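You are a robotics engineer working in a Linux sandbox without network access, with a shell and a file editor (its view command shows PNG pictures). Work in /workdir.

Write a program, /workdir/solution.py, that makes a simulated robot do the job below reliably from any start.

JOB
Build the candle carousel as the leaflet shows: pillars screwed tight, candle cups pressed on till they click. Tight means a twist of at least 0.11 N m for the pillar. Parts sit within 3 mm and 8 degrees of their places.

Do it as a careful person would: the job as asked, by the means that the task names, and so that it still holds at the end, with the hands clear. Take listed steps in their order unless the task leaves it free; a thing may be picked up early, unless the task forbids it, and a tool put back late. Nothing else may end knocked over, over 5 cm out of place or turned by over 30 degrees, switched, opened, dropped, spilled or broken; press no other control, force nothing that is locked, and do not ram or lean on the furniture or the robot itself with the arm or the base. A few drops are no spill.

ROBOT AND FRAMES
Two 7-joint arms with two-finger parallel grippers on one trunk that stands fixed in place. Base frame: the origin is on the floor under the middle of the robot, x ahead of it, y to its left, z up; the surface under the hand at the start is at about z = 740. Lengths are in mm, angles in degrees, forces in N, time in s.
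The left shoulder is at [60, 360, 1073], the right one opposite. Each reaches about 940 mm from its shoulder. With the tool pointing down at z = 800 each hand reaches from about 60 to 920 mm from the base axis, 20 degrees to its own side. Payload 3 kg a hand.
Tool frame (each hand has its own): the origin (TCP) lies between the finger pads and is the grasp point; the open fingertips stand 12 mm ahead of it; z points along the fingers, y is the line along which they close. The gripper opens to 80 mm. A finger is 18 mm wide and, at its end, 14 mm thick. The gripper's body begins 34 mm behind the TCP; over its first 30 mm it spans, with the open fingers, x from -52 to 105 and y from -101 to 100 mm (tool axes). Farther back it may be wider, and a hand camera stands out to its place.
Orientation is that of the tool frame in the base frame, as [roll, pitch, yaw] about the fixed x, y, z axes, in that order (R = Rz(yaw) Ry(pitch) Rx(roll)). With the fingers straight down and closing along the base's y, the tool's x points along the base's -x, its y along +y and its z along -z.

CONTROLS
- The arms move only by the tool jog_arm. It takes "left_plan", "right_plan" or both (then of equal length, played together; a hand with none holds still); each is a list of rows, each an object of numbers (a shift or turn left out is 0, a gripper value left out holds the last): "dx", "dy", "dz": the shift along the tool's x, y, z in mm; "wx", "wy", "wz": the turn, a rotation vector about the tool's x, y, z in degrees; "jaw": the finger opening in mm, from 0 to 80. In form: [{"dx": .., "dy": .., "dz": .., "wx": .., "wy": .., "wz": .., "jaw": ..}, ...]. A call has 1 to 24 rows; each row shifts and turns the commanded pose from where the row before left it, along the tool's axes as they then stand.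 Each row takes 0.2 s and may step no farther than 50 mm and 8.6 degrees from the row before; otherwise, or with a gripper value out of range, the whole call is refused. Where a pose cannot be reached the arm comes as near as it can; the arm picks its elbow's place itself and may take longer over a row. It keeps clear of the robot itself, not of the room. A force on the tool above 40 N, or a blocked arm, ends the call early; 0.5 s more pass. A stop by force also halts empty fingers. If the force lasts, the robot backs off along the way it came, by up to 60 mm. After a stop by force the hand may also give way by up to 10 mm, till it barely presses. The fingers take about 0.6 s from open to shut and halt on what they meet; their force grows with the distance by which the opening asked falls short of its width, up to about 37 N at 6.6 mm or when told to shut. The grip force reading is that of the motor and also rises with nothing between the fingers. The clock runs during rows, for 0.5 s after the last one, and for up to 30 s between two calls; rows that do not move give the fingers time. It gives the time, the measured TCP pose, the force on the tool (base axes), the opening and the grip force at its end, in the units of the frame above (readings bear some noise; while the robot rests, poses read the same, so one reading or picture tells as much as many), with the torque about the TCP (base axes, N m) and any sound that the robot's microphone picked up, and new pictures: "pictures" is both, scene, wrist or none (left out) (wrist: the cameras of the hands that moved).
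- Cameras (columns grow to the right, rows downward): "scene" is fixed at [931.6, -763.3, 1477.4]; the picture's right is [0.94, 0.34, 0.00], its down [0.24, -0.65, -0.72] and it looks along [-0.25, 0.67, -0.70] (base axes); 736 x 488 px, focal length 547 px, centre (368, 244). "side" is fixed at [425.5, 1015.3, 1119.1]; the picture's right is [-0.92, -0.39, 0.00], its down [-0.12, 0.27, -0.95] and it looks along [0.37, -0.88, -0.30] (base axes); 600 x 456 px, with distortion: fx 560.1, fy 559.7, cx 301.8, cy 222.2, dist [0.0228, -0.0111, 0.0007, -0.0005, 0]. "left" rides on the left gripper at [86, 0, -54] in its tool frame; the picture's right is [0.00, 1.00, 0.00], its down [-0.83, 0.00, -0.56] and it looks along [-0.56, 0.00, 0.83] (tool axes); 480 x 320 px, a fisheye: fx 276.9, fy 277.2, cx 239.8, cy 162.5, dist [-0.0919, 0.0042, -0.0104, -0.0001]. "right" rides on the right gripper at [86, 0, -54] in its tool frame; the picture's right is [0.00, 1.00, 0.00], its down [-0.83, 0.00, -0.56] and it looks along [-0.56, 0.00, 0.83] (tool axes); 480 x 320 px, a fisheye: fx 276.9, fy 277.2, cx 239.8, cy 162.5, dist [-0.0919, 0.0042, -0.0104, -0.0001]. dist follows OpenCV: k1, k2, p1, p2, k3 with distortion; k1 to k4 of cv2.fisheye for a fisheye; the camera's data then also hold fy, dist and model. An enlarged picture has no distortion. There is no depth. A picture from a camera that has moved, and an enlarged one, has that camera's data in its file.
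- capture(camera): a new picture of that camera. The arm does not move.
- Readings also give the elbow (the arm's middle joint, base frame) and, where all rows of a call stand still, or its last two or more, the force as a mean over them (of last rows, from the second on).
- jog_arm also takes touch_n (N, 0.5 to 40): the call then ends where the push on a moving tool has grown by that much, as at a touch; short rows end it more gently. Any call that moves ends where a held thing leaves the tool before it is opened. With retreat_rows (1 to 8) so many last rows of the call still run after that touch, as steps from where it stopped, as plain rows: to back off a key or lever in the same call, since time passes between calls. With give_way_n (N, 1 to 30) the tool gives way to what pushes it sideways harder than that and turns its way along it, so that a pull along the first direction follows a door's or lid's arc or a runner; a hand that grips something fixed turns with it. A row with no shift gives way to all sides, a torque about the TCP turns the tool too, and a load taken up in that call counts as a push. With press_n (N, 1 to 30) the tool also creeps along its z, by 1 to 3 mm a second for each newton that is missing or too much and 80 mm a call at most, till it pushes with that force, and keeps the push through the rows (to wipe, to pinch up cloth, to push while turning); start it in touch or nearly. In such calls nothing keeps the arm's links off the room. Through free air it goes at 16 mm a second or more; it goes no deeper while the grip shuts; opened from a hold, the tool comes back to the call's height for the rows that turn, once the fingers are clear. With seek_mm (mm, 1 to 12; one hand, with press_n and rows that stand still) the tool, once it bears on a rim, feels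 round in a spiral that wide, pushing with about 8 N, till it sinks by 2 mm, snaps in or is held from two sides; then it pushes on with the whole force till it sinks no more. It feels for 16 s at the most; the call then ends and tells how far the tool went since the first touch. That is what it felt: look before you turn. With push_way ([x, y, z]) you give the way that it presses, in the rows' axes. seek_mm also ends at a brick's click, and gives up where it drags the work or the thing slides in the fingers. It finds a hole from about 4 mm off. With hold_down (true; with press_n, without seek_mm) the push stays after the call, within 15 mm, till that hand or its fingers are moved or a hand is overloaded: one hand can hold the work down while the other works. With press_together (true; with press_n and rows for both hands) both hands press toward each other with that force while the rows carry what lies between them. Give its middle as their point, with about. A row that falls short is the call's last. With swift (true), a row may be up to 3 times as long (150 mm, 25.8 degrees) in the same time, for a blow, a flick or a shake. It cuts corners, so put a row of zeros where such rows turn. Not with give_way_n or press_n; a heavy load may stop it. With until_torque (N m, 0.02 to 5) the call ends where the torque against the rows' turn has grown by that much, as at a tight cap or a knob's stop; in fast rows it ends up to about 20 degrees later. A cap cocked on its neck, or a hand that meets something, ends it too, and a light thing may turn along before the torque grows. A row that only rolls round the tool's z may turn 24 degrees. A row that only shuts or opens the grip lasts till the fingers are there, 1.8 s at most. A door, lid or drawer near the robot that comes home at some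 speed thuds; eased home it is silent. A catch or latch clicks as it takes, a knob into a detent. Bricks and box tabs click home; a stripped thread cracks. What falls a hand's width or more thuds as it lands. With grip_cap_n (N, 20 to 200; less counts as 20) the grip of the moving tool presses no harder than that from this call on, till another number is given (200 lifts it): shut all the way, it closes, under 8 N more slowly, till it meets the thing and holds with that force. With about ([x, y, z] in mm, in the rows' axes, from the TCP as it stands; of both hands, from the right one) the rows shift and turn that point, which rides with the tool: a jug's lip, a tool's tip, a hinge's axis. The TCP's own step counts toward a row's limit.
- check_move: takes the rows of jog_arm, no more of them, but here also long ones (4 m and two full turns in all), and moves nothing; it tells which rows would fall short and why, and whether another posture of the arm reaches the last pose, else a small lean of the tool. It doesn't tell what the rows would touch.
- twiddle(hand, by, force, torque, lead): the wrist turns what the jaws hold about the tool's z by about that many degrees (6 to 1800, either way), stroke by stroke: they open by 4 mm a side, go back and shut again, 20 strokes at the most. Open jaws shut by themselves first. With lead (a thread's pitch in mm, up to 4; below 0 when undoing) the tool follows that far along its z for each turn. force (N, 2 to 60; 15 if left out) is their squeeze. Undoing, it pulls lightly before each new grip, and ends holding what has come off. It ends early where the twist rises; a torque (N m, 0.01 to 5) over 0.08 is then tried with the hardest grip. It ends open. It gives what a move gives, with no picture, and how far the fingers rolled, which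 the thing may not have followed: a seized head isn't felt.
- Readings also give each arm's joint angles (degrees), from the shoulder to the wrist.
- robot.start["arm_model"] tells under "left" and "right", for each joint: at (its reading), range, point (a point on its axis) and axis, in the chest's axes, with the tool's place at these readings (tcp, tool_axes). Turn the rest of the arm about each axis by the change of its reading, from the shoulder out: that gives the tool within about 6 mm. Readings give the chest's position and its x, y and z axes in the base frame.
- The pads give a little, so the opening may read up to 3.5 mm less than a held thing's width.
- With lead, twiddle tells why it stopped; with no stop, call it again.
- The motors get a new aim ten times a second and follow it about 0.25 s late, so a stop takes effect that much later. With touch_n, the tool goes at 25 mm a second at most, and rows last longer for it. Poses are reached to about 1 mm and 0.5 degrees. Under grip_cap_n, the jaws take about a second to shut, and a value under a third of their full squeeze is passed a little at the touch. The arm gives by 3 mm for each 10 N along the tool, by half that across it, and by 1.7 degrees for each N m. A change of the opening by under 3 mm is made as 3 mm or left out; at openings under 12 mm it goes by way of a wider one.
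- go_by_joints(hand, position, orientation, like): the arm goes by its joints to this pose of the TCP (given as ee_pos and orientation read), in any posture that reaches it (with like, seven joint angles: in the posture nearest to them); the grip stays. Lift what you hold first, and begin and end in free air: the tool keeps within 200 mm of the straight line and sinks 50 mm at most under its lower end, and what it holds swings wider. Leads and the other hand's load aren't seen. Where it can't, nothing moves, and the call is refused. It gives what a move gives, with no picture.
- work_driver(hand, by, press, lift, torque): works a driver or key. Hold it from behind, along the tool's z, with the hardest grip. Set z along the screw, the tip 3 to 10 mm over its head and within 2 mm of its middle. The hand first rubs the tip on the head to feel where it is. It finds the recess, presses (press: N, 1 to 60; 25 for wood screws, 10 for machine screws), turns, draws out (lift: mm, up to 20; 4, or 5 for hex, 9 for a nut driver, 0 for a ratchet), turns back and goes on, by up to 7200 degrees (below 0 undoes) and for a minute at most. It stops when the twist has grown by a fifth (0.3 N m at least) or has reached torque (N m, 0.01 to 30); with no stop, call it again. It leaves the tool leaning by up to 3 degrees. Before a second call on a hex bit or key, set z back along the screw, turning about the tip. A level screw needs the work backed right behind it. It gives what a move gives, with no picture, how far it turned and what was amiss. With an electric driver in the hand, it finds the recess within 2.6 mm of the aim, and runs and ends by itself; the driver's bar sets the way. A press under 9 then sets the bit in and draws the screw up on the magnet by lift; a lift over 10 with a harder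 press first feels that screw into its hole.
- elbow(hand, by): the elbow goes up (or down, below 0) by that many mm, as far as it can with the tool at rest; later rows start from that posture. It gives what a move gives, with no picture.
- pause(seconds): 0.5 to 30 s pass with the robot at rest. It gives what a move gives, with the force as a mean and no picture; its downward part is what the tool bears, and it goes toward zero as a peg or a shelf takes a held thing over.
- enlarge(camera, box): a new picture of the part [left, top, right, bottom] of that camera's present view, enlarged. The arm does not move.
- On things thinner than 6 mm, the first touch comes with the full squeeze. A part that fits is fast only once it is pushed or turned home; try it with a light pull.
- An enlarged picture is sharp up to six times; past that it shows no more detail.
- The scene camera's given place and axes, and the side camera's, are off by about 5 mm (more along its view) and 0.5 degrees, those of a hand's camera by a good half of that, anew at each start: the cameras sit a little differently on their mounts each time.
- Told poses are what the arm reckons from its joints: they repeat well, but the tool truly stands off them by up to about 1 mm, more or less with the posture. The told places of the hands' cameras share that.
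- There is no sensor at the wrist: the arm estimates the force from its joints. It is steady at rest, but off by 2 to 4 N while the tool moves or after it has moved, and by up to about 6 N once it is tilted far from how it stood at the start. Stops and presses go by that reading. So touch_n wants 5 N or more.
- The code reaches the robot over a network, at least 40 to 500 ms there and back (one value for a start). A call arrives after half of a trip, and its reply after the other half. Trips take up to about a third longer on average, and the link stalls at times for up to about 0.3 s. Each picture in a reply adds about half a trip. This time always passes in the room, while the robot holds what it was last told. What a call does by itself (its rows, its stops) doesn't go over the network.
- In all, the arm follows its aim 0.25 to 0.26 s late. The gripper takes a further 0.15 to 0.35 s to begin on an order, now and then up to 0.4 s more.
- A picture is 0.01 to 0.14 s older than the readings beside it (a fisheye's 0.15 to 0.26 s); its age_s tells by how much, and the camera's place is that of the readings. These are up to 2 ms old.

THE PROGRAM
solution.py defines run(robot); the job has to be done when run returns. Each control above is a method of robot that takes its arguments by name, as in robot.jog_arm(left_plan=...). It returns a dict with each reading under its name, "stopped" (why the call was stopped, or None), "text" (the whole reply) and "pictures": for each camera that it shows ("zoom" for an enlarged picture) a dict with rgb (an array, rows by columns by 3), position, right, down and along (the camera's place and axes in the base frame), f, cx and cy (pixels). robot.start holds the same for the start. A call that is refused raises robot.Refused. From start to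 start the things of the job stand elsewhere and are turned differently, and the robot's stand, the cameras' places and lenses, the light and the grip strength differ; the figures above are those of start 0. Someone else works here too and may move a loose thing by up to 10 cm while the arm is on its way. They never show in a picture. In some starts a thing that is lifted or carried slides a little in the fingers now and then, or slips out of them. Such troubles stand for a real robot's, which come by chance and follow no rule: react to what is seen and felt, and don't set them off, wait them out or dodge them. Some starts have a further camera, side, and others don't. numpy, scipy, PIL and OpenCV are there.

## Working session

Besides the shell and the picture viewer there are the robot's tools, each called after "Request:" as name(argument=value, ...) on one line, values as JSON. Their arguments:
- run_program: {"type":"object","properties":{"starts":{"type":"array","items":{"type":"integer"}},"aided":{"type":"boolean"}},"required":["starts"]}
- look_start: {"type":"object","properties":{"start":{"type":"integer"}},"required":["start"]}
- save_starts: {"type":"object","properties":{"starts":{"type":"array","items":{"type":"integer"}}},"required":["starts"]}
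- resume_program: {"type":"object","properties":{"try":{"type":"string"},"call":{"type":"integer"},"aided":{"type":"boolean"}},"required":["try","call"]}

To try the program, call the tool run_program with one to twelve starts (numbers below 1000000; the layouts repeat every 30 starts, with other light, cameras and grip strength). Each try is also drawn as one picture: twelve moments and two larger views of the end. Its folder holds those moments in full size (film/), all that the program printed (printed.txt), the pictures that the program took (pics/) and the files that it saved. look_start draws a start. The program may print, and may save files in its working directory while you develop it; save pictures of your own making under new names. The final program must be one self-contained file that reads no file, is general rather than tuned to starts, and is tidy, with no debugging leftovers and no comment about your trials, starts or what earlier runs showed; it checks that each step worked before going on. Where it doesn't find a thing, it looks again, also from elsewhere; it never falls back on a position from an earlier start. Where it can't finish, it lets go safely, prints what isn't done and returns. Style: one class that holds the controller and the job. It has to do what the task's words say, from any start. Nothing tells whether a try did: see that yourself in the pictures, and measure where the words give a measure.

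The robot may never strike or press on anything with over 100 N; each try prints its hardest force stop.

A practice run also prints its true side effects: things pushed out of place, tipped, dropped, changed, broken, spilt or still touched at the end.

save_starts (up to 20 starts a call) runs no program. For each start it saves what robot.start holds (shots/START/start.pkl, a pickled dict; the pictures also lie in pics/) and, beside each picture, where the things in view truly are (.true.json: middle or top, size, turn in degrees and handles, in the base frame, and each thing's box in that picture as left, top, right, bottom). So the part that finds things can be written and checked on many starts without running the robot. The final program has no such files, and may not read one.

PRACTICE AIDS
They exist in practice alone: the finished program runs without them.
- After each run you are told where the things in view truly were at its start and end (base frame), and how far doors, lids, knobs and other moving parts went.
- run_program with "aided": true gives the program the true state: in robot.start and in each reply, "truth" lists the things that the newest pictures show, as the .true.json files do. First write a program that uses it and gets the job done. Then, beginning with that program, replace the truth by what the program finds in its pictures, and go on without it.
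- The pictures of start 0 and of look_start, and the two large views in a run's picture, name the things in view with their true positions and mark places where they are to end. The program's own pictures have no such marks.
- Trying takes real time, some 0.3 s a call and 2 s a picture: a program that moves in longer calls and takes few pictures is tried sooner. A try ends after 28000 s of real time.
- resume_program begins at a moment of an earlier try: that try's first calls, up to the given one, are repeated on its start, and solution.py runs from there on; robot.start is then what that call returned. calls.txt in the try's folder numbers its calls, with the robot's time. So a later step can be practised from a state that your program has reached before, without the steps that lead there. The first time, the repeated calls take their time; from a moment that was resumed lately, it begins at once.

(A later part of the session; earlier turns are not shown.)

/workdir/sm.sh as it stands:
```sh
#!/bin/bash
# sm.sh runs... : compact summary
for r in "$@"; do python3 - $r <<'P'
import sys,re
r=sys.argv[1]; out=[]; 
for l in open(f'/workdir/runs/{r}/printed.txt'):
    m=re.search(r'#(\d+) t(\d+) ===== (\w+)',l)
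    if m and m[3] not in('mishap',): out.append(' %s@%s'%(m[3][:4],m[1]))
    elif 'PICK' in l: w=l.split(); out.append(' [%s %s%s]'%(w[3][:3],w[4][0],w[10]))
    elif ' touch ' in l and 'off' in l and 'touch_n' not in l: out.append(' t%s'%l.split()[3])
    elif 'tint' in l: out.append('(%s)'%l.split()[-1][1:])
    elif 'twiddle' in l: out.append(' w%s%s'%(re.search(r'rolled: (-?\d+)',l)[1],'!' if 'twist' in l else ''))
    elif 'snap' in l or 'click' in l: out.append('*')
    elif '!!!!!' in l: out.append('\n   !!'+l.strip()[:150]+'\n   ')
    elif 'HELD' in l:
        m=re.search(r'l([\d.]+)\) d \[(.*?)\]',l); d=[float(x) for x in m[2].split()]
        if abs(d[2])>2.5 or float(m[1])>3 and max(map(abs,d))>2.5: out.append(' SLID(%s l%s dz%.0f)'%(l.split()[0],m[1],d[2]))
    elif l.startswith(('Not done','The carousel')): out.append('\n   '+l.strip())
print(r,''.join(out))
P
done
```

Request:
run_program(starts=[201,199,204,191,200,208,209,180,185,186,187,195], aided=true)

```text
start 201: the program ran to its end; ended at 1306 s after 592 calls; force stops 0; side effects: none; picture: runs/027_start201/film.png
truly, at the start (base frame, mm): carousel base middle [695.0, 109.0, 761.0], turned -85.0 degrees; carousel platter middle [608.0, 328.0, 825.0], turned -161.0 degrees; dog figure middle [604.0, -337.0, 763.0], turned -122.0 degrees; doghouse figure middle [677.0, -318.0, 762.0], turned -84.0 degrees; fir tree figure middle [779.0, -422.0, 766.0], turned -86.0 degrees; crossbeam middle [684.0, 595.0, 746.0], turned 18.0 degrees; fan wheel middle [830.0, 408.0, 765.0], turned 84.0 degrees; red candle middle [768.0, -60.0, 786.0], turned -86.0 degrees; red candle middle [771.0, -102.0, 786.0], turned -86.0 degrees; red candle middle [773.0, -144.0,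 786.0], turned -86.0 degrees; red candle middle [776.0, -186.0, 786.0], turned -86.0 degrees; pillar middle [779.0, -233.0, 819.0], turned 4.0 degrees; pillar middle [782.0, -283.0, 819.0], turned 4.0 degrees; candle cup middle [615.0, -134.0, 754.0], turned -56.0 degrees; candle cup middle [871.0, -1.0, 754.0], turned 96.0 degrees; candle cup middle [850.0, -109.0, 754.0], turned 42.0 degrees
truly, at the end (base frame, mm): carousel base middle [647.0, 51.0, 761.0], turned -175.0 degrees; carousel platter middle [647.0, 52.0, 849.0], turned -117.0 degrees; dog figure middle [651.0, 18.0, 793.0], turned 3.0 degrees; doghouse figure middle [675.0, 70.0, 792.0], turned 2.0 degrees; fir tree figure middle [617.0, 67.0, 796.0], turned -171.0 degrees; crossbeam middle [647.0, 51.0, 891.0], turned 5.0 degrees; fan wheel middle [647.0, 51.0, 943.0], turned 47.0 degrees; red candle middle [703.0, 118.0, 810.0], turned -160.0 degrees; red candle middle [590.0, -16.0, 810.0], turned -85.0 degrees; red candle middle [714.0, -6.0, 810.0], turned -25.0 degrees; red candle middle [580.0, 108.0, 810.0], turned 155.0 degrees; pillar middle [717.0, 57.0, 832.0], turned 15.0 degrees; pillar middle [577.0, 45.0, 832.0], turned 34.0 degrees; candle cup middle [704.0, 118.0, 774.0], turned -55.0 degrees; candle cup middle [714.0, -5.0, 774.0], turned -129.0 degrees; candle cup middle [590.0, -16.0, 774.0], turned -122.0 degrees

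start 199: the program ran to its end; ended at 1413 s after 599 calls; force stops 0; side effects: none; picture: runs/027_start199/film.png
truly, at the start (base frame, mm): carousel base middle [744.0, 100.0, 761.0], turned -90.0 degrees; carousel platter middle [630.0, 292.0, 825.0], turned -83.0 degrees; dog figure middle [887.0, 112.0, 763.0], turned 5.0 degrees; doghouse figure middle [897.0, -313.0, 762.0], turned -105.0 degrees; fir tree figure middle [954.0, -377.0, 766.0], turned -37.0 degrees; crossbeam middle [765.0, 555.0, 746.0], turned 167.0 degrees; fan wheel middle [815.0, 338.0, 765.0], turned 178.0 degrees; red candle middle [740.0, -125.0, 786.0], turned -93.0 degrees; red candle middle [738.0, -167.0, 786.0], turned -93.0 degrees; red candle middle [736.0, -209.0, 786.0], turned -93.0 degrees; red candle middle [734.0, -251.0, 786.0], turned -93.0 degrees; pillar middle [732.0, -299.0, 819.0], turned -3.0 degrees; pillar middle [729.0, -349.0, 819.0], turned -3.0 degrees; candle cup middle [594.0, 170.0, 754.0], turned -169.0 degrees; candle cup middle [816.0, -192.0, 754.0], turned -8.0 degrees; candle cup middle [666.0, -152.0, 754.0], turned 120.0 degrees
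truly, at the end (base frame, mm): carousel base middle [654.0, -6.0, 761.0], turned -168.0 degrees; carousel platter middle [654.0, -6.0, 849.0], turned 74.0 degrees; dog figure middle [643.0, 26.0, 793.0], turned -166.0 degrees; doghouse figure middle [629.0, -30.0, 792.0], turned 14.0 degrees; fir tree figure middle [686.0, -15.0, 796.0], turned 68.0 degrees; crossbeam middle [653.0, -7.0, 891.0], turned -168.0 degrees; fan wheel middle [653.0, -6.0, 943.0], turned 149.0 degrees; red candle middle [606.0, -80.0, 810.0], turned -78.0 degrees; red candle middle [701.0, 68.0, 810.0], turned -93.0 degrees; red candle middle [580.0, 42.0, 810.0], turned 163.0 degrees; red candle middle [727.0, -54.0, 810.0], turned -18.0 degrees; pillar middle [722.0, 9.0, 832.0], turned -4.0 degrees; pillar middle [585.0, -20.0, 832.0], turned 33.0 degrees; candle cup middle [701.0, 68.0, 774.0], turned -141.0 degrees; candle cup middle [606.0, -79.0, 774.0], turned -99.0 degrees; candle cup middle [580.0, 42.0, 774.0], turned 131.0 degrees

start 204: the program ran to its end; ended at 1447 s after 584 calls; force stops 0; side effects: none; picture: runs/027_start204/film.png
truly, at the start (base frame, mm): carousel base middle [744.0, -50.0, 761.0], turned -90.0 degrees; carousel platter middle [730.0, 134.0, 825.0], turned -1.0 degrees; dog figure middle [665.0, -237.0, 763.0], turned 62.0 degrees; doghouse figure middle [850.0, -240.0, 762.0], turned 11.0 degrees; fir tree figure middle [627.0, -343.0, 766.0], turned 50.0 degrees; crossbeam middle [681.0, 324.0, 746.0], turned 79.0 degrees; fan wheel middle [951.0, 291.0, 765.0], turned -105.0 degrees; red candle middle [782.0, -222.0, 786.0], turned -90.0 degrees; red candle middle [782.0, -264.0, 786.0], turned -90.0 degrees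; red candle middle [782.0, -306.0, 786.0], turned -90.0 degrees; red candle middle [782.0, -348.0, 786.0], turned -90.0 degrees; pillar middle [782.0, -396.0, 819.0], turned 0.0 degrees; pillar middle [782.0, -446.0, 819.0], turned 0.0 degrees; candle cup middle [852.0, -300.0, 754.0], turned 105.0 degrees; candle cup middle [579.0, -156.0, 754.0], turned 0.0 degrees; candle cup middle [716.0, -337.0, 754.0], turned 29.0 degrees
truly, at the end (base frame, mm): carousel base middle [690.0, -62.0, 761.0], turned -167.0 degrees; carousel platter middle [690.0, -62.0, 849.0], turned -169.0 degrees; dog figure middle [681.0, -29.0, 793.0], turned -168.0 degrees; doghouse figure middle [665.0, -85.0, 792.0], turned -169.0 degrees; fir tree figure middle [722.0, -73.0, 796.0], turned 138.0 degrees; crossbeam middle [691.0, -62.0, 891.0], turned -168.0 degrees; fan wheel middle [691.0, -62.0, 943.0], turned -48.0 degrees; red candle middle [616.0, -15.0, 810.0], turned 165.0 degrees; red candle middle [737.0, 12.0, 810.0], turned 133.0 degrees; red candle middle [765.0, -109.0, 810.0], turned -17.0 degrees; red candle middle [643.0, -136.0, 810.0], turned -62.0 degrees; pillar middle [759.0, -47.0, 832.0], turned 18.0 degrees; pillar middle [622.0, -77.0, 832.0], turned 32.0 degrees; candle cup middle [643.0, -136.0, 774.0], turned -162.0 degrees; candle cup middle [737.0, 12.0, 774.0], turned -136.0 degrees; candle cup middle [616.0, -15.0, 774.0], turned 15.0 degrees

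start 191: the program ran to its end; ended at 1297 s after 564 calls; force stops 0; side effects: none; picture: runs/027_start191/film.png
truly, at the start (base frame, mm): carousel base middle [757.0, 4.0, 761.0], turned -86.0 degrees; carousel platter middle [618.0, 226.0, 825.0], turned -85.0 degrees; dog figure middle [652.0, -194.0, 763.0], turned 3.0 degrees; doghouse figure middle [584.0, -85.0, 762.0], turned 82.0 degrees; fir tree figure middle [933.0, -189.0, 766.0], turned 146.0 degrees; crossbeam middle [667.0, 401.0, 746.0], turned -149.0 degrees; fan wheel middle [782.0, 237.0, 765.0], turned 86.0 degrees; red candle middle [801.0, -169.0, 786.0], turned -88.0 degrees; red candle middle [802.0, -211.0, 786.0], turned -88.0 degrees; red candle middle [804.0, -253.0, 786.0], turned -88.0 degrees; red candle middle [806.0, -295.0, 786.0], turned -88.0 degrees; pillar middle [807.0, -343.0, 819.0], turned 2.0 degrees; pillar middle [809.0, -393.0, 819.0], turned 2.0 degrees; candle cup middle [568.0, 34.0, 754.0], turned -8.0 degrees; candle cup middle [689.0, -264.0, 754.0], turned 162.0 degrees; candle cup middle [724.0, -176.0, 754.0], turned -162.0 degrees
truly, at the end (base frame, mm): carousel base middle [686.0, -29.0, 761.0], turned 171.0 degrees; carousel platter middle [686.0, -29.0, 849.0], turned -129.0 degrees; dog figure middle [683.0, -63.0, 793.0], turned -9.0 degrees; doghouse figure middle [718.0, -17.0, 792.0], turned -8.0 degrees; fir tree figure middle [659.0, -8.0, 796.0], turned -102.0 degrees; crossbeam middle [685.0, -29.0, 891.0], turned 172.0 degrees; fan wheel middle [687.0, -29.0, 943.0], turned 51.0 degrees; red candle middle [738.0, -100.0, 810.0], turned -38.0 degrees; red candle middle [615.0, -81.0, 810.0], turned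 -98.0 degrees; red candle middle [756.0, 22.0, 810.0], turned -83.0 degrees; red candle middle [634.0, 42.0, 810.0], turned 172.0 degrees; pillar middle [755.0, -40.0, 832.0], turned -5.0 degrees; pillar middle [617.0, -19.0, 832.0], turned 24.0 degrees; candle cup middle [634.0, 41.0, 774.0], turned -61.0 degrees; candle cup middle [615.0, -81.0, 774.0], turned -87.0 degrees; candle cup middle [738.0, -100.0, 774.0], turned -29.0 degrees

start 200: the program ran to its end; ended at 1478 s after 622 calls; force stops 0; side effects: none; picture: runs/027_start200/film.png
truly, at the start (base frame, mm): carousel base middle [730.0, -10.0, 761.0], turned -90.0 degrees; carousel platter middle [677.0, 244.0, 825.0], turned -107.0 degrees; dog figure middle [650.0, -362.0, 763.0], turned -130.0 degrees; doghouse figure middle [692.0, -234.0, 762.0], turned -31.0 degrees; fir tree figure middle [912.0, -110.0, 766.0], turned -45.0 degrees; crossbeam middle [607.0, 471.0, 746.0], turned -85.0 degrees; fan wheel middle [752.0, 443.0, 765.0], turned 164.0 degrees; red candle middle [780.0, -161.0, 786.0], turned -87.0 degrees; red candle middle [782.0, -203.0, 786.0], turned -87.0 degrees; red candle middle [784.0, -245.0, 786.0], turned -87.0 degrees; red candle middle [786.0, -287.0, 786.0], turned -87.0 degrees; pillar middle [789.0, -335.0, 819.0], turned 3.0 degrees; pillar middle [791.0, -385.0, 819.0], turned 3.0 degrees; candle cup middle [709.0, -169.0, 754.0], turned -117.0 degrees; candle cup middle [817.0, -465.0, 754.0], turned -61.0 degrees; candle cup middle [704.0, -344.0, 754.0], turned 23.0 degrees
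truly, at the end (base frame, mm): carousel base middle [663.0, -39.0, 761.0], turned -167.0 degrees; carousel platter middle [663.0, -39.0, 849.0], turned -110.0 degrees; dog figure middle [671.0, -72.0, 793.0], turned 10.0 degrees; doghouse figure middle [689.0, -16.0, 792.0], turned 11.0 degrees; fir tree figure middle [631.0, -27.0, 796.0], turned -35.0 degrees; crossbeam middle [663.0, -38.0, 891.0], turned -167.0 degrees; fan wheel middle [663.0, -39.0, 943.0], turned 130.0 degrees; red candle middle [709.0, 36.0, 810.0], turned -92.0 degrees; red candle middle [617.0, -114.0, 810.0], turned -77.0 degrees; red candle middle [588.0, 7.0, 810.0], turned 167.0 degrees; red candle middle [738.0, -85.0, 810.0], turned -2.0 degrees; pillar middle [731.0, -23.0, 832.0], turned 18.0 degrees; pillar middle [595.0, -55.0, 832.0], turned 28.0 degrees; candle cup middle [709.0, 35.0, 774.0], turned 1.0 degrees; candle cup middle [617.0, -114.0, 774.0], turned -33.0 degrees; candle cup middle [589.0, 7.0, 774.0], turned -100.0 degrees

start 208: the program ran to its end; ended at 1366 s after 603 calls; force stops 0; side effects: none; picture: runs/027_start208/film.png
truly, at the start (base frame, mm): carousel base middle [783.0, -10.0, 761.0], turned -101.0 degrees; carousel platter middle [654.0, 190.0, 825.0], turned -95.0 degrees; dog figure middle [850.0, -423.0, 763.0], turned 46.0 degrees; doghouse figure middle [591.0, -202.0, 762.0], turned 12.0 degrees; fir tree figure middle [628.0, -446.0, 766.0], turned 177.0 degrees; crossbeam middle [642.0, 390.0, 746.0], turned -120.0 degrees; fan wheel middle [907.0, 385.0, 765.0], turned -134.0 degrees; red candle middle [765.0, -179.0, 786.0], turned -86.0 degrees; red candle middle [768.0, -221.0, 786.0], turned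 -86.0 degrees; red candle middle [771.0, -263.0, 786.0], turned -86.0 degrees; red candle middle [774.0, -305.0, 786.0], turned -86.0 degrees; pillar middle [777.0, -353.0, 819.0], turned 4.0 degrees; pillar middle [781.0, -403.0, 819.0], turned 4.0 degrees; candle cup middle [609.0, -65.0, 754.0], turned 70.0 degrees; candle cup middle [859.0, -353.0, 754.0], turned -103.0 degrees; candle cup middle [684.0, -199.0, 754.0], turned 51.0 degrees
truly, at the end (base frame, mm): carousel base middle [660.0, -32.0, 761.0], turned -179.0 degrees; carousel platter middle [659.0, -31.0, 849.0], turned -119.0 degrees; dog figure middle [662.0, -65.0, 793.0], turned -1.0 degrees; doghouse figure middle [689.0, -14.0, 792.0], turned 180.0 degrees; fir tree figure middle [629.0, -15.0, 796.0], turned 87.0 degrees; crossbeam middle [660.0, -32.0, 891.0], turned 1.0 degrees; fan wheel middle [659.0, -31.0, 943.0], turned -164.0 degrees; red candle middle [721.0, 31.0, 810.0], turned -73.0 degrees; red candle middle [596.0, 30.0, 810.0], turned 152.0 degrees; red candle middle [723.0, -92.0, 810.0], turned -29.0 degrees; red candle middle [599.0, -95.0, 810.0], turned -73.0 degrees; pillar middle [730.0, -30.0, 832.0], turned 8.0 degrees; pillar middle [590.0, -33.0, 832.0], turned 31.0 degrees; candle cup middle [597.0, 29.0, 774.0], turned -169.0 degrees; candle cup middle [599.0, -95.0, 774.0], turned -62.0 degrees; candle cup middle [721.0, 31.0, 774.0], turned -79.0 degrees

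start 209: the program ran to its end; ended at 1427 s after 624 calls; force stops 0; side effects: none; picture: runs/027_start209/film.png
truly, at the start (base frame, mm): carousel base middle [782.0, -63.0, 761.0], turned -87.0 degrees; carousel platter middle [605.0, 152.0, 825.0], turned 144.0 degrees; dog figure middle [870.0, -237.0, 763.0], turned -86.0 degrees; doghouse figure middle [690.0, -416.0, 762.0], turned -169.0 degrees; fir tree figure middle [599.0, -285.0, 766.0], turned -40.0 degrees; crossbeam middle [617.0, 328.0, 746.0], turned 85.0 degrees; fan wheel middle [792.0, 257.0, 765.0], turned -94.0 degrees; red candle middle [789.0, -228.0, 786.0], turned -90.0 degrees; red candle middle [789.0, -270.0, 786.0], turned -90.0 degrees; red candle middle [789.0, -312.0, 786.0], turned -90.0 degrees; red candle middle [789.0, -354.0, 786.0], turned -90.0 degrees; pillar middle [789.0, -402.0, 819.0], turned 0.0 degrees; pillar middle [789.0, -452.0, 819.0], turned 0.0 degrees; candle cup middle [714.0, -266.0, 754.0], turned -145.0 degrees; candle cup middle [623.0, -390.0, 754.0], turned -147.0 degrees; candle cup middle [645.0, -229.0, 754.0], turned -138.0 degrees
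truly, at the end (base frame, mm): carousel base middle [663.0, -26.0, 761.0], turned -174.0 degrees; carousel platter middle [663.0, -26.0, 849.0], turned 123.0 degrees; dog figure middle [667.0, -60.0, 793.0], turned 5.0 degrees; doghouse figure middle [691.0, -7.0, 792.0], turned 2.0 degrees; fir tree figure middle [633.0, -11.0, 796.0], turned 8.0 degrees; crossbeam middle [662.0, -25.0, 891.0], turned -174.0 degrees; fan wheel middle [663.0, -26.0, 943.0], turned -117.0 degrees; red candle middle [732.0, -81.0, 810.0], turned -23.0 degrees; red candle middle [594.0, 29.0, 810.0], turned 157.0 degrees; red candle middle [718.0, 43.0, 810.0], turned -85.0 degrees; red candle middle [608.0, -95.0, 810.0], turned -68.0 degrees; pillar middle [733.0, -18.0, 832.0], turned 13.0 degrees; pillar middle [593.0, -33.0, 832.0], turned 36.0 degrees; candle cup middle [595.0, 29.0, 774.0], turned -155.0 degrees; candle cup middle [731.0, -81.0, 774.0], turned -127.0 degrees; candle cup middle [718.0, 42.0, 774.0], turned 138.0 degrees

start 180: the program ran to its end; ended at 1247 s after 546 calls; force stops 0; side effects: none; picture: runs/027_start180/film.png
truly, at the start (base frame, mm): carousel base middle [673.0, -16.0, 761.0], turned 176.0 degrees; carousel platter middle [708.0, 209.0, 825.0], turned 103.0 degrees; dog figure middle [706.0, -363.0, 763.0], turned 32.0 degrees; doghouse figure middle [859.0, -418.0, 762.0], turned 158.0 degrees; fir tree figure middle [706.0, -300.0, 766.0], turned -66.0 degrees; crossbeam middle [650.0, 417.0, 746.0], turned -113.0 degrees; fan wheel middle [837.0, 426.0, 765.0], turned -32.0 degrees; red candle middle [787.0, -199.0, 786.0], turned -94.0 degrees; red candle middle [785.0, -241.0, 786.0], turned -94.0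 degrees; red candle middle [782.0, -282.0, 786.0], turned -94.0 degrees; red candle middle [779.0, -324.0, 786.0], turned -94.0 degrees; pillar middle [776.0, -372.0, 819.0], turned -4.0 degrees; pillar middle [773.0, -422.0, 819.0], turned -4.0 degrees; candle cup middle [697.0, -230.0, 754.0], turned 150.0 degrees; candle cup middle [620.0, -188.0, 754.0], turned 42.0 degrees; candle cup middle [579.0, -253.0, 754.0], turned 61.0 degrees
truly, at the end (base frame, mm): carousel base middle [663.0, -14.0, 761.0], turned 172.0 degrees; carousel platter middle [663.0, -13.0, 849.0], turned 112.0 degrees; dog figure middle [661.0, -47.0, 793.0], turned -8.0 degrees; doghouse figure middle [694.0, 0.0, 792.0], turned -8.0 degrees; fir tree figure middle [637.0, 7.0, 796.0], turned -148.0 degrees; crossbeam middle [664.0, -14.0, 891.0], turned -8.0 degrees; fan wheel middle [663.0, -13.0, 943.0], turned -68.0 degrees; red candle middle [716.0, -84.0, 810.0], turned -38.0 degrees; red candle middle [609.0, 56.0, 810.0], turned -83.0 degrees; red candle middle [593.0, -67.0, 810.0], turned -158.0 degrees; red candle middle [733.0, 39.0, 810.0], turned -68.0 degrees; pillar middle [732.0, -23.0, 832.0], turned -8.0 degrees; pillar middle [594.0, -4.0, 832.0], turned 42.0 degrees; candle cup middle [716.0, -83.0, 774.0], turned -52.0 degrees; candle cup middle [733.0, 40.0, 774.0], turned -56.0 degrees; candle cup middle [610.0, 56.0, 774.0], turned 58.0 degrees

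start 185: the program ran to its end; ended at 1612 s after 629 calls; force stops 0; side effects: none; picture: runs/027_start185/film.png
truly, at the start (base frame, mm): carousel base middle [774.0, -19.0, 761.0], turned -92.0 degrees; carousel platter middle [631.0, 201.0, 825.0], turned -100.0 degrees; dog figure middle [579.0, 89.0, 763.0], turned 102.0 degrees; doghouse figure middle [804.0, -493.0, 762.0], turned -56.0 degrees; fir tree figure middle [874.0, -285.0, 766.0], turned -13.0 degrees; crossbeam middle [630.0, 368.0, 746.0], turned 119.0 degrees; fan wheel middle [820.0, 280.0, 765.0], turned 119.0 degrees; red candle middle [789.0, -178.0, 786.0], turned -90.0 degrees; red candle middle [789.0, -220.0, 786.0], turned -90.0 degrees; red candle middle [789.0, -262.0, 786.0], turned -90.0 degrees; red candle middle [789.0, -304.0, 786.0], turned -90.0 degrees; pillar middle [789.0, -352.0, 819.0], turned 0.0 degrees; pillar middle [789.0, -402.0, 819.0], turned 0.0 degrees; candle cup middle [586.0, -200.0, 754.0], turned 120.0 degrees; candle cup middle [604.0, -319.0, 754.0], turned 150.0 degrees; candle cup middle [695.0, -323.0, 754.0], turned 60.0 degrees
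truly, at the end (base frame, mm): carousel base middle [660.0, -26.0, 761.0], turned 174.0 degrees; carousel platter middle [660.0, -26.0, 849.0], turned 54.0 degrees; dog figure middle [660.0, 8.0, 793.0], turned 175.0 degrees; doghouse figure middle [629.0, -40.0, 792.0], turned 173.0 degrees; fir tree figure middle [687.0, -46.0, 796.0], turned -25.0 degrees; crossbeam middle [659.0, -25.0, 891.0], turned 174.0 degrees; fan wheel middle [660.0, -26.0, 943.0], turned 85.0 degrees; red candle middle [592.0, -82.0, 810.0], turned -96.0 degrees; red candle middle [604.0, 43.0, 810.0], turned -96.0 degrees; red candle middle [715.0, -94.0, 810.0], turned -36.0 degrees; red candle middle [727.0, 29.0, 810.0], turned -66.0 degrees; pillar middle [729.0, -33.0, 832.0], turned 3.0 degrees; pillar middle [590.0, -19.0, 832.0], turned 24.0 degrees; candle cup middle [728.0, 29.0, 774.0], turned 141.0 degrees; candle cup middle [605.0, 42.0, 774.0], turned -22.0 degrees; candle cup middle [715.0, -94.0, 774.0], turned 98.0 degrees

start 186: the program ran to its end; ended at 1175 s after 520 calls; force stops 0; side effects: none; picture: runs/027_start186/film.png
truly, at the start (base frame, mm): carousel base middle [776.0, -111.0, 761.0], turned 86.0 degrees; carousel platter middle [622.0, 143.0, 825.0], turned -13.0 degrees; dog figure middle [890.0, -276.0, 763.0], turned -140.0 degrees; doghouse figure middle [651.0, -541.0, 762.0], turned -76.0 degrees; fir tree figure middle [906.0, -495.0, 766.0], turned -20.0 degrees; crossbeam middle [633.0, 329.0, 746.0], turned 97.0 degrees; fan wheel middle [888.0, 304.0, 765.0], turned -127.0 degrees; red candle middle [783.0, -272.0, 786.0], turned -88.0 degrees; red candle middle [785.0, -314.0, 786.0], turned -88.0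 degrees; red candle middle [786.0, -356.0, 786.0], turned -88.0 degrees; red candle middle [788.0, -398.0, 786.0], turned -88.0 degrees; pillar middle [790.0, -446.0, 819.0], turned 2.0 degrees; pillar middle [791.0, -496.0, 819.0], turned 2.0 degrees; candle cup middle [665.0, -472.0, 754.0], turned -103.0 degrees; candle cup middle [658.0, -299.0, 754.0], turned 113.0 degrees; candle cup middle [675.0, -417.0, 754.0], turned -134.0 degrees
truly, at the end (base frame, mm): carousel base middle [662.0, -57.0, 761.0], turned -2.0 degrees; carousel platter middle [662.0, -57.0, 849.0], turned -1.0 degrees; dog figure middle [664.0, -91.0, 793.0], turned -1.0 degrees; doghouse figure middle [692.0, -41.0, 792.0], turned -3.0 degrees; fir tree figure middle [633.0, -40.0, 796.0], turned -68.0 degrees; crossbeam middle [662.0, -57.0, 891.0], turned 178.0 degrees; fan wheel middle [662.0, -57.0, 943.0], turned -164.0 degrees; red candle middle [602.0, 7.0, 810.0], turned 149.0 degrees; red candle middle [723.0, -122.0, 810.0], turned -31.0 degrees; red candle middle [726.0, 3.0, 810.0], turned 178.0 degrees; red candle middle [598.0, -118.0, 810.0], turned -77.0 degrees; pillar middle [732.0, -59.0, 832.0], turned 4.0 degrees; pillar middle [592.0, -55.0, 832.0], turned 28.0 degrees; candle cup middle [722.0, -121.0, 774.0], turned -60.0 degrees; candle cup middle [726.0, 3.0, 774.0], turned -157.0 degrees; candle cup middle [602.0, 6.0, 774.0], turned 105.0 degrees

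start 187: the program ran to its end; ended at 591 s after 204 calls; force stops 0; side effects: none; picture: runs/027_start187/film.png
truly, at the start (base frame, mm): carousel base middle [783.0, 49.0, 761.0], turned 2.0 degrees; carousel platter middle [591.0, 177.0, 825.0], turned -6.0 degrees; dog figure middle [892.0, -99.0, 763.0], turned -102.0 degrees; doghouse figure middle [629.0, -97.0, 762.0], turned 152.0 degrees; fir tree figure middle [610.0, -368.0, 766.0], turned -10.0 degrees; crossbeam middle [714.0, 353.0, 746.0], turned 66.0 degrees; fan wheel middle [919.0, 315.0, 765.0], turned 135.0 degrees; red candle middle [788.0, -122.0, 786.0], turned -88.0 degrees; red candle middle [790.0, -164.0, 786.0], turned -88.0 degrees; red candle middle [791.0, -206.0, 786.0], turned -88.0 degrees; red candle middle [793.0, -248.0, 786.0], turned -88.0 degrees; pillar middle [795.0, -296.0, 819.0], turned 2.0 degrees; pillar middle [797.0, -346.0, 819.0], turned 2.0 degrees; candle cup middle [656.0, -202.0, 754.0], turned 51.0 degrees; candle cup middle [609.0, 8.0, 754.0], turned 31.0 degrees; candle cup middle [629.0, -421.0, 754.0], turned 123.0 degrees
truly, at the end (base frame, mm): carousel base middle [661.0, -30.0, 761.0], turned 10.0 degrees; carousel platter middle [591.0, 177.0, 825.0], turned -6.0 degrees; dog figure middle [892.0, -99.0, 763.0], turned -102.0 degrees; doghouse figure middle [695.0, -352.0, 762.0], turned 120.0 degrees; fir tree figure middle [610.0, -368.0, 766.0], turned -10.0 degrees; crossbeam middle [714.0, 353.0, 746.0], turned 66.0 degrees; fan wheel middle [919.0, 315.0, 765.0], turned 135.0 degrees; red candle middle [788.0, -122.0, 786.0], turned -88.0 degrees; red candle middle [790.0, -164.0, 786.0], turned -88.0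 degrees; red candle middle [791.0, -206.0, 786.0], turned -88.0 degrees; red candle middle [793.0, -248.0, 786.0], turned -88.0 degrees; pillar middle [876.0, -313.0, 754.0], turned 83.0 degrees; pillar middle [609.0, -577.0, 811.0], turned -15.0 degrees; candle cup middle [588.0, -253.0, 754.0], turned 89.0 degrees; candle cup middle [689.0, -510.0, 754.0], turned -16.0 degrees; candle cup middle [629.0, -421.0, 754.0], turned 123.0 degrees

start 195: the program ran to its end; ended at 1500 s after 694 calls; force stops 0; side effects: none; picture: runs/027_start195/film.png
truly, at the start (base frame, mm): carousel base middle [784.0, 35.0, 761.0], turned -90.0 degrees; carousel platter middle [620.0, 276.0, 825.0], turned -102.0 degrees; dog figure middle [636.0, -431.0, 763.0], turned -86.0 degrees; doghouse figure middle [619.0, 94.0, 762.0], turned -4.0 degrees; fir tree figure middle [698.0, -250.0, 766.0], turned -82.0 degrees; crossbeam middle [668.0, 457.0, 746.0], turned -95.0 degrees; fan wheel middle [941.0, 341.0, 765.0], turned 43.0 degrees; red candle middle [776.0, -124.0, 786.0], turned -91.0 degrees; red candle middle [775.0, -166.0, 786.0], turned -91.0 degrees; red candle middle [774.0, -208.0, 786.0], turned -91.0 degrees; red candle middle [773.0, -250.0, 786.0], turned -91.0 degrees; pillar middle [773.0, -298.0, 819.0], turned -1.0 degrees; pillar middle [772.0, -348.0, 819.0], turned -1.0 degrees; candle cup middle [575.0, -112.0, 754.0], turned 49.0 degrees; candle cup middle [736.0, -444.0, 754.0], turned -87.0 degrees; candle cup middle [593.0, -255.0, 754.0], turned 61.0 degrees
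truly, at the end (base frame, mm): carousel base middle [663.0, 0.0, 761.0], turned -173.0 degrees; carousel platter middle [662.0, 0.0, 849.0], turned -113.0 degrees; dog figure middle [669.0, -33.0, 793.0], turned 9.0 degrees; doghouse figure middle [689.0, 21.0, 792.0], turned 9.0 degrees; fir tree figure middle [631.0, 13.0, 796.0], turned -73.0 degrees; crossbeam middle [663.0, 0.0, 891.0], turned 7.0 degrees; fan wheel middle [662.0, 0.0, 943.0], turned -39.0 degrees; red candle middle [608.0, -69.0, 810.0], turned -83.0 degrees; red candle middle [732.0, -55.0, 810.0], turned -22.0 degrees; red candle middle [593.0, 55.0, 810.0], turned 158.0 degrees; red candle middle [717.0, 69.0, 810.0], turned 157.0 degrees; pillar middle [732.0, 8.0, 832.0], turned 13.0 degrees; pillar middle [593.0, -8.0, 832.0], turned 24.0 degrees; candle cup middle [717.0, 69.0, 774.0], turned -94.0 degrees; candle cup middle [731.0, -54.0, 774.0], turned 14.0 degrees; candle cup middle [594.0, 54.0, 774.0], turned 51.0 degrees
```

```bash
cd /workdir; ./sm.sh $(ls runs | grep 027_)
```

```text
027_start180  work@0 gath@22 base@22 [bas r0] t-0.2 pill@38 [pil r0] t3.6 w87! w0! pill@76 [pil r0] t3.4 w87! w0! plat@114 [pla l0] t0.2 tree@135 [pla l0] [tre r0] t0.4 [tre r-30](0.72) t5.0(0.18) hous@185 [pla r-0] [hou r-15] t0.6 [hou r-36](0.75) t-0.3(0.19) dog@241 [pla r-0] [dog r0] t-0.3 [dog r-30](0.76) t3.7(0.19) cup@296 [cup l-10] t4.2* cup@323 [cup l-10] t4.3* cup@345 [cup r-10] t1.5* cup@371 [cup r-10] t1.5* cand@394 [can r0] t-0.2 cand@414 [can r-10] t0.5 cand@435 [can r0] t0.2 cand@456 [can r0] t0.1 beam@477 [bea l0] t9.9 fan@509 [fan l0] t-1.1 work@530
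   The carousel is built. end@546
027_start185  work@0 gath@21 base@21 [bas r0] t0.2 pill@37 [pil r0] t2.9 w87! w0! pill@75 [pil r0] t3.4 w92! w0! plat@113 [pla l0] t1.0 tree@133 [pla l-0] [tre r20] t2.6 [tre r-30](0.71) t0.3(0.23) hous@183 [pla r0] [hou r0] t-0.4 [hou r-36]
   !!#227 t588 !!!!! the house sits badly in the fingers
    t1.2 work@234 hous@258 [pla r0] [hou r-36](0.81) t0.6(0.23) dog@296 [pla l-0] [dog l0] SLID(#323 l2.3 dz-4) t-2.7 [dog l-30](0.80) t1.0(0.19) cup@351 [cup l-10] t1.2* cup@374 [cup r-10] t1.5* cup@400 [cup r-10] t1.3* cup@423 [cup r15]
   !!#426 t1119 !!!!! the cup is no longer where it was
    work@428 cup@450 [cup r0] t1.0* cand@474 [can r0] t-0.6 cand@494 [can r-10] t-0.2 cand@514 [can r0] t-0.8 cand@535 [can r0] t-0.8 beam@555 [pla l-0] [bea l0] t-0.1 fan@593 [fan l0] t-0.7 work@614
   The carousel is built. end@629
027_start186  work@0 gath@21 base@21 [bas r0] t0.1 pill@36 [pil r0] t2.6 w87! w0! pill@75 [pil r0] t2.7 w86! w0! plat@113 [pla r0] t0.5 tree@133 [pla r0] [tre r-30](0.72) t4.0(0.23) hous@167 [pla l-0] [hou r-36](0.84) t0.8(0.25) dog@215 [pla l-0] [dog r20] t-2.2 [dog r-30](0.81) t0.8(0.25) cup@277 [cup r-10] t1.2* cup@299 [cup r-10] t1.2* cup@323 [cup r-10] t1.3* cup@348 [cup r-10] t0.8* cand@371 [can r0] t-0.2 cand@392 [can r0] t-0.7 cand@414 [can r-10] t12.4 cand@435 [can r0] t-0.9 beam@457 [bea l0] SLID(#472 l5.3 dz-4) t-0.9 fan@485 [fan l-20] SLID(#495 l1.9 dz-12) t-2.8 work@506
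   The carousel is built. end@520
027_start187  work@0 gath@21 [cup r0] t-0.3 base@37 [hou r0]
   !!#40 t110 !!!!! the cup is no longer where it was
    work@42 gath@61 base@61 [cup r-0] t-0.4 [hou r0] t-0.0 [bas l0] t0.1 pill@109 [pil r0]
   !!#120 t319 !!!!! the right hand was stopped on its way: stopped in row 4 (right hand): the held thing left the tool; the commanded pose is now the meas
    work@123 [pil r0] t-0.2
   !!#154 t417 !!!!! the fallen pillar cannot be taken up
    work@156
   !!#168 t454 !!!!! the fallen pillar cannot be taken up
    work@168
   !!#180 t497 !!!!! the fallen pillar cannot be taken up
    work@180
   !!#192 t545 !!!!! the fallen pillar cannot be taken up
    work@192
   !!#204 t590 !!!!! the fallen pillar cannot be taken up
    end@204
027_start191  work@0 gath@21 base@21 [hou r0] t1.2 [bas l0] t-0.2 pill@54 [pil r0] t4.7 w87! w0! pill@95 [pil r0] t4.2 w86! w0! plat@133 [pla l0] t-0.2 tree@155 [pla r0] [tre r43] t1.9 [tre r-30](0.61) t0.2(0.18) hous@204 [pla l-0] [hou r-15] t1.9 [hou l-36](0.94) t0.4(0.32) dog@265 [pla r0] [dog r-30](0.80) t0.1(0.22) cup@307 [cup l-10] t1.2* cup@334 [cup l0] t1.2* cup@357 [cup r-20] t2.0* cup@384 [cup r-10] t6.2* cand@407 [can r0] t0.0 cand@427 [can r0] t0.9 cand@447 [can r0] t1.1 cand@467 [can r-10] t1.3 beam@487 [pla l-0] [bea l0] t0.4 fan@527 [fan l0] t-1.0 work@548
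   The carousel is built. end@564
027_start195  work@0 gath@21 base@21 [hou r0] t-0.8 [bas l-10] t0.1 pill@54 [pil r0] t2.3 w87! w1! pill@97 [pil r0] t2.4 w93! w0! plat@135 [pla l0] t1.3 tree@157 [pla l0] [tre r-30](0.84) t0.4(0.35) hous@195 [pla r-0] [hou r-0] t-0.8 [hou r0] t-1.3 [hou r0] t-1.5 [hou r-36](1.05) t0.2(0.42) dog@279 [pla r-0] [dog r0] t-2.0 [dog r-30](0.86) t1.2(0.28) cup@335 [cup l-10] t2.6* cup@361 [cup l-10] t2.4* cup@386 [cup r-10] t5.9 t0.8* cup@421 [cup r30] t0.4* cand@445 [can r0] t-1.1 cand@466 [can r0] t13.2 t-1.4 cand@495 [can r0] t-1.4 cand@516 [can r-20] t14.2 t-0.4 beam@546 [pla l0] [bea l0] t17.0 t15.7 t0.1 fan@633 [fan l-32] t-0.7 [fan l-0] t15.8 t-0.2 work@677
   The carousel is built. end@694
027_start199  work@0 gath@21 base@21 [bas l0] t0.1 pill@37 [pil r0] SLID(#47 l0.7 dz-15) t3.3 w87! w0! pill@79 [pil r0] t3.2 w86! w0! plat@117 [pla l0] t0.4 tree@139 [pla l0] [hou r-30] t1.1 [tre r43] t-0.3 [tre l-30](0.99) t3.5(0.40) hous@208 [pla l-0] [hou r-36](0.83) t1.0(0.28) dog@255 [pla l-0] [dog l30] SLID(#284 l0.6 dz-7) t-3.3 [dog l-30] SLID(#300 l9.3 dz1)
   !!#305 t733 !!!!! the dog sits badly in the fingers
    t0.6 work@312 dog@333 [dog l-30](0.84) t5.8(0.26) cup@360 [cup l-10] t1.2* cup@382 [cup r-10] t1.6* cup@408 [cup r-10] t1.5* cup@432 [cup r0] t1.2* cand@454 [can r0] t-0.3 cand@474 [can r-20] t0.3 cand@494 [can r0] t-0.1 cand@516 [can r0] t-0.2 beam@538 [bea l0] t-0.5 fan@565 [fan l0] t-1.1 work@586
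   The carousel is built. end@599
027_start200  work@0 gath@21 base@21 [bas l0] t9.4 [bas r-0] t0.2 pill@54 [pil r0] t2.9 w87! w0! pill@92 [pil r0] t16.2 SLID(#111 l1.1 dz-13) t2.8 w87! w0! plat@139 [pla l0]
   !!#143 t370 !!!!! the platter is no longer where it was
    work@145 plat@166 [pla l-0] t0.6 tree@186 [pla r-0] [tre r43] SLID(#214 l4.2 dz-5) t-1.3 [tre r-30](0.68) t1.8(0.19) hous@241 [pla l0] [hou r30] t-1.4 [hou l-36](0.75) t0.4(0.18) dog@306 [pla r-0] [dog r0] SLID(#336 l2.1 dz-4) t-2.7 [dog r-30](0.76) t1.2(0.19) cup@366 [cup r0] t0.8* cup@389 [cup r-10] t1.1* cup@412 [cup r-20] t1.5* cup@435 [cup r-10] t1.1* cand@458 [can r-20] t0.2 cand@478 [can r0] t-0.6 cand@499 [can r0] SLID(#506 l0.5 dz-16) t-1.4 cand@520 [can r0] t14.0 t-0.8 beam@551 [bea l0] t-0.2 fan@585 [fan l0] t-1.2 work@608
   The carousel is built. end@622
027_start201  work@0 gath@21 [can r0] t-0.4 [cup r43] t1.4 base@53 [bas l0] t0.2 pill@70 [pil r0] t3.7 w87! w0! pill@112 [pil r0] t3.6 w93! w0! plat@150 [pla l0] t0.3 tree@174 [pla l0] [tre r-30](0.84) t3.5(0.31) hous@210 [pla l0] [hou r0] t0.2 [hou r-36](0.88) t0.9(0.30) dog@272 [pla l0] [dog r0] t-0.4 [dog r-30](0.92) t3.4(0.29) cup@332 [cup l-10] t1.6* cup@359 [cup r-10] t1.6* cup@384 [cup r-10] t1.5* cup@409 [cup r15] t0.3 [cup r-10] t1.5* cand@446 [can r0] t0.0 cand@466 [can r0] t0.3 cand@485 [can r0] t0.1 cand@507 [can l-20] t0.5 beam@530 [bea l0] t-0.4 fan@555 [fan l0] t-0.7 work@576
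   The carousel is built. end@592
027_start204  work@0 gath@22 base@22 [bas r0] t0.2 pill@38 [pil r0] t2.8 w86! w0! pill@76 [pil r0] t2.8 w87! w0! plat@113 [pla l0] t0.7 tree@136 [pla l0] [tre r-30](0.78) t0.3(0.27) hous@173 [pla l0] [can r0] t-1.1 [hou r-15] t-0.0 [hou l-36](0.98) t0.4(0.33) dog@251 [pla l-0] [dog r0] t-1.2 [dog l-30](0.81) t4.0(0.26) cup@318 [cup l-10] t3.8* cup@342 [cup r-10] t1.0* cup@367 [cup r-10] t0.9* cup@392 [cup r-10] t1.1* cand@415 [can r0] t-0.6 cand@436 [can r0] t-0.5 cand@457 [can r0] t-0.7 cand@477 [can r-20] t0.4 beam@498 [bea l0] t-1.2 fan@533 [fan l43] t-1.2 [fan l-0] t-0.7 work@569
   The carousel is built. end@584
027_start208  work@0 gath@21 [cup r0] t-0.3 base@37 [bas r-10] t0.3 pill@51 [pil r0] t1.9 w86! w0! pill@90 [pil r0] t2.2 w86! w1! plat@128 [pla l0] t0.9 tree@150 [pla l0] [tre r-30](0.66) t0.2(0.20) hous@185 [pla r-0] [hou l-36](0.98) t0.2(0.38) dog@234 [pla l-0] [dog r0] t-1.5 [dog r-30](0.78) t0.7(0.19) cup@298 [cup l-30] t7.9 t2.1* cup@335 [cup r-10] t0.8* cup@363 [cup r-10] t0.7* cup@386 [cup r-10] t0.8* cand@409 [can r0] t-1.5 cand@429 [can r0] t-0.9 cand@450 [can r0] t13.5 t-1.2 cand@479 [can r0] t-1.1 beam@499 [pla l-0] [bea l0] t0.8 fan@545 [fan l-20]
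   !!#550 t1220 !!!!! the fan is not where it was
    work@552 fan@565 [fan l0] t-0.6 work@590
   The carousel is built. end@603
027_start209  work@0 gath@21 base@21 [bas r0] t0.2 pill@37 [pil r0] t3.7 w86! w0! pill@76 [pil r0] t3.2 w86! w0! plat@114 [pla l0] t0.2 tree@136 [pla l0] [tre l-30](0.93) t3.2(0.36) hous@168 [pla r-0] [hou r0] t-1.3 [hou r-36](0.91) t0.0(0.31) dog@224 [pla r-0] [dog r15] t-1.4 [dog r-30](0.90) t0.4(0.32) cup@279 [cup l-20] t6.7 t5.1* cup@316 [cup r-10] t0.6* cup@342 [cup r-10] t0.9* cup@367 [cup r-30] t4.6* cand@390 [can r0] t-0.3 cand@410 [can r0] t-0.7 cand@431 [can r-20] t-0.1 cand@450 [can r0] t-0.3 beam@472 [bea l0] t17.2
   !!#545 t1220 !!!!! the beam does not go into its place
    t-0.3 work@553 beam@565 [bea l-0] t-0.4 fan@591 [fan l0] t-1.2 work@612
   The carousel is built. end@624
```

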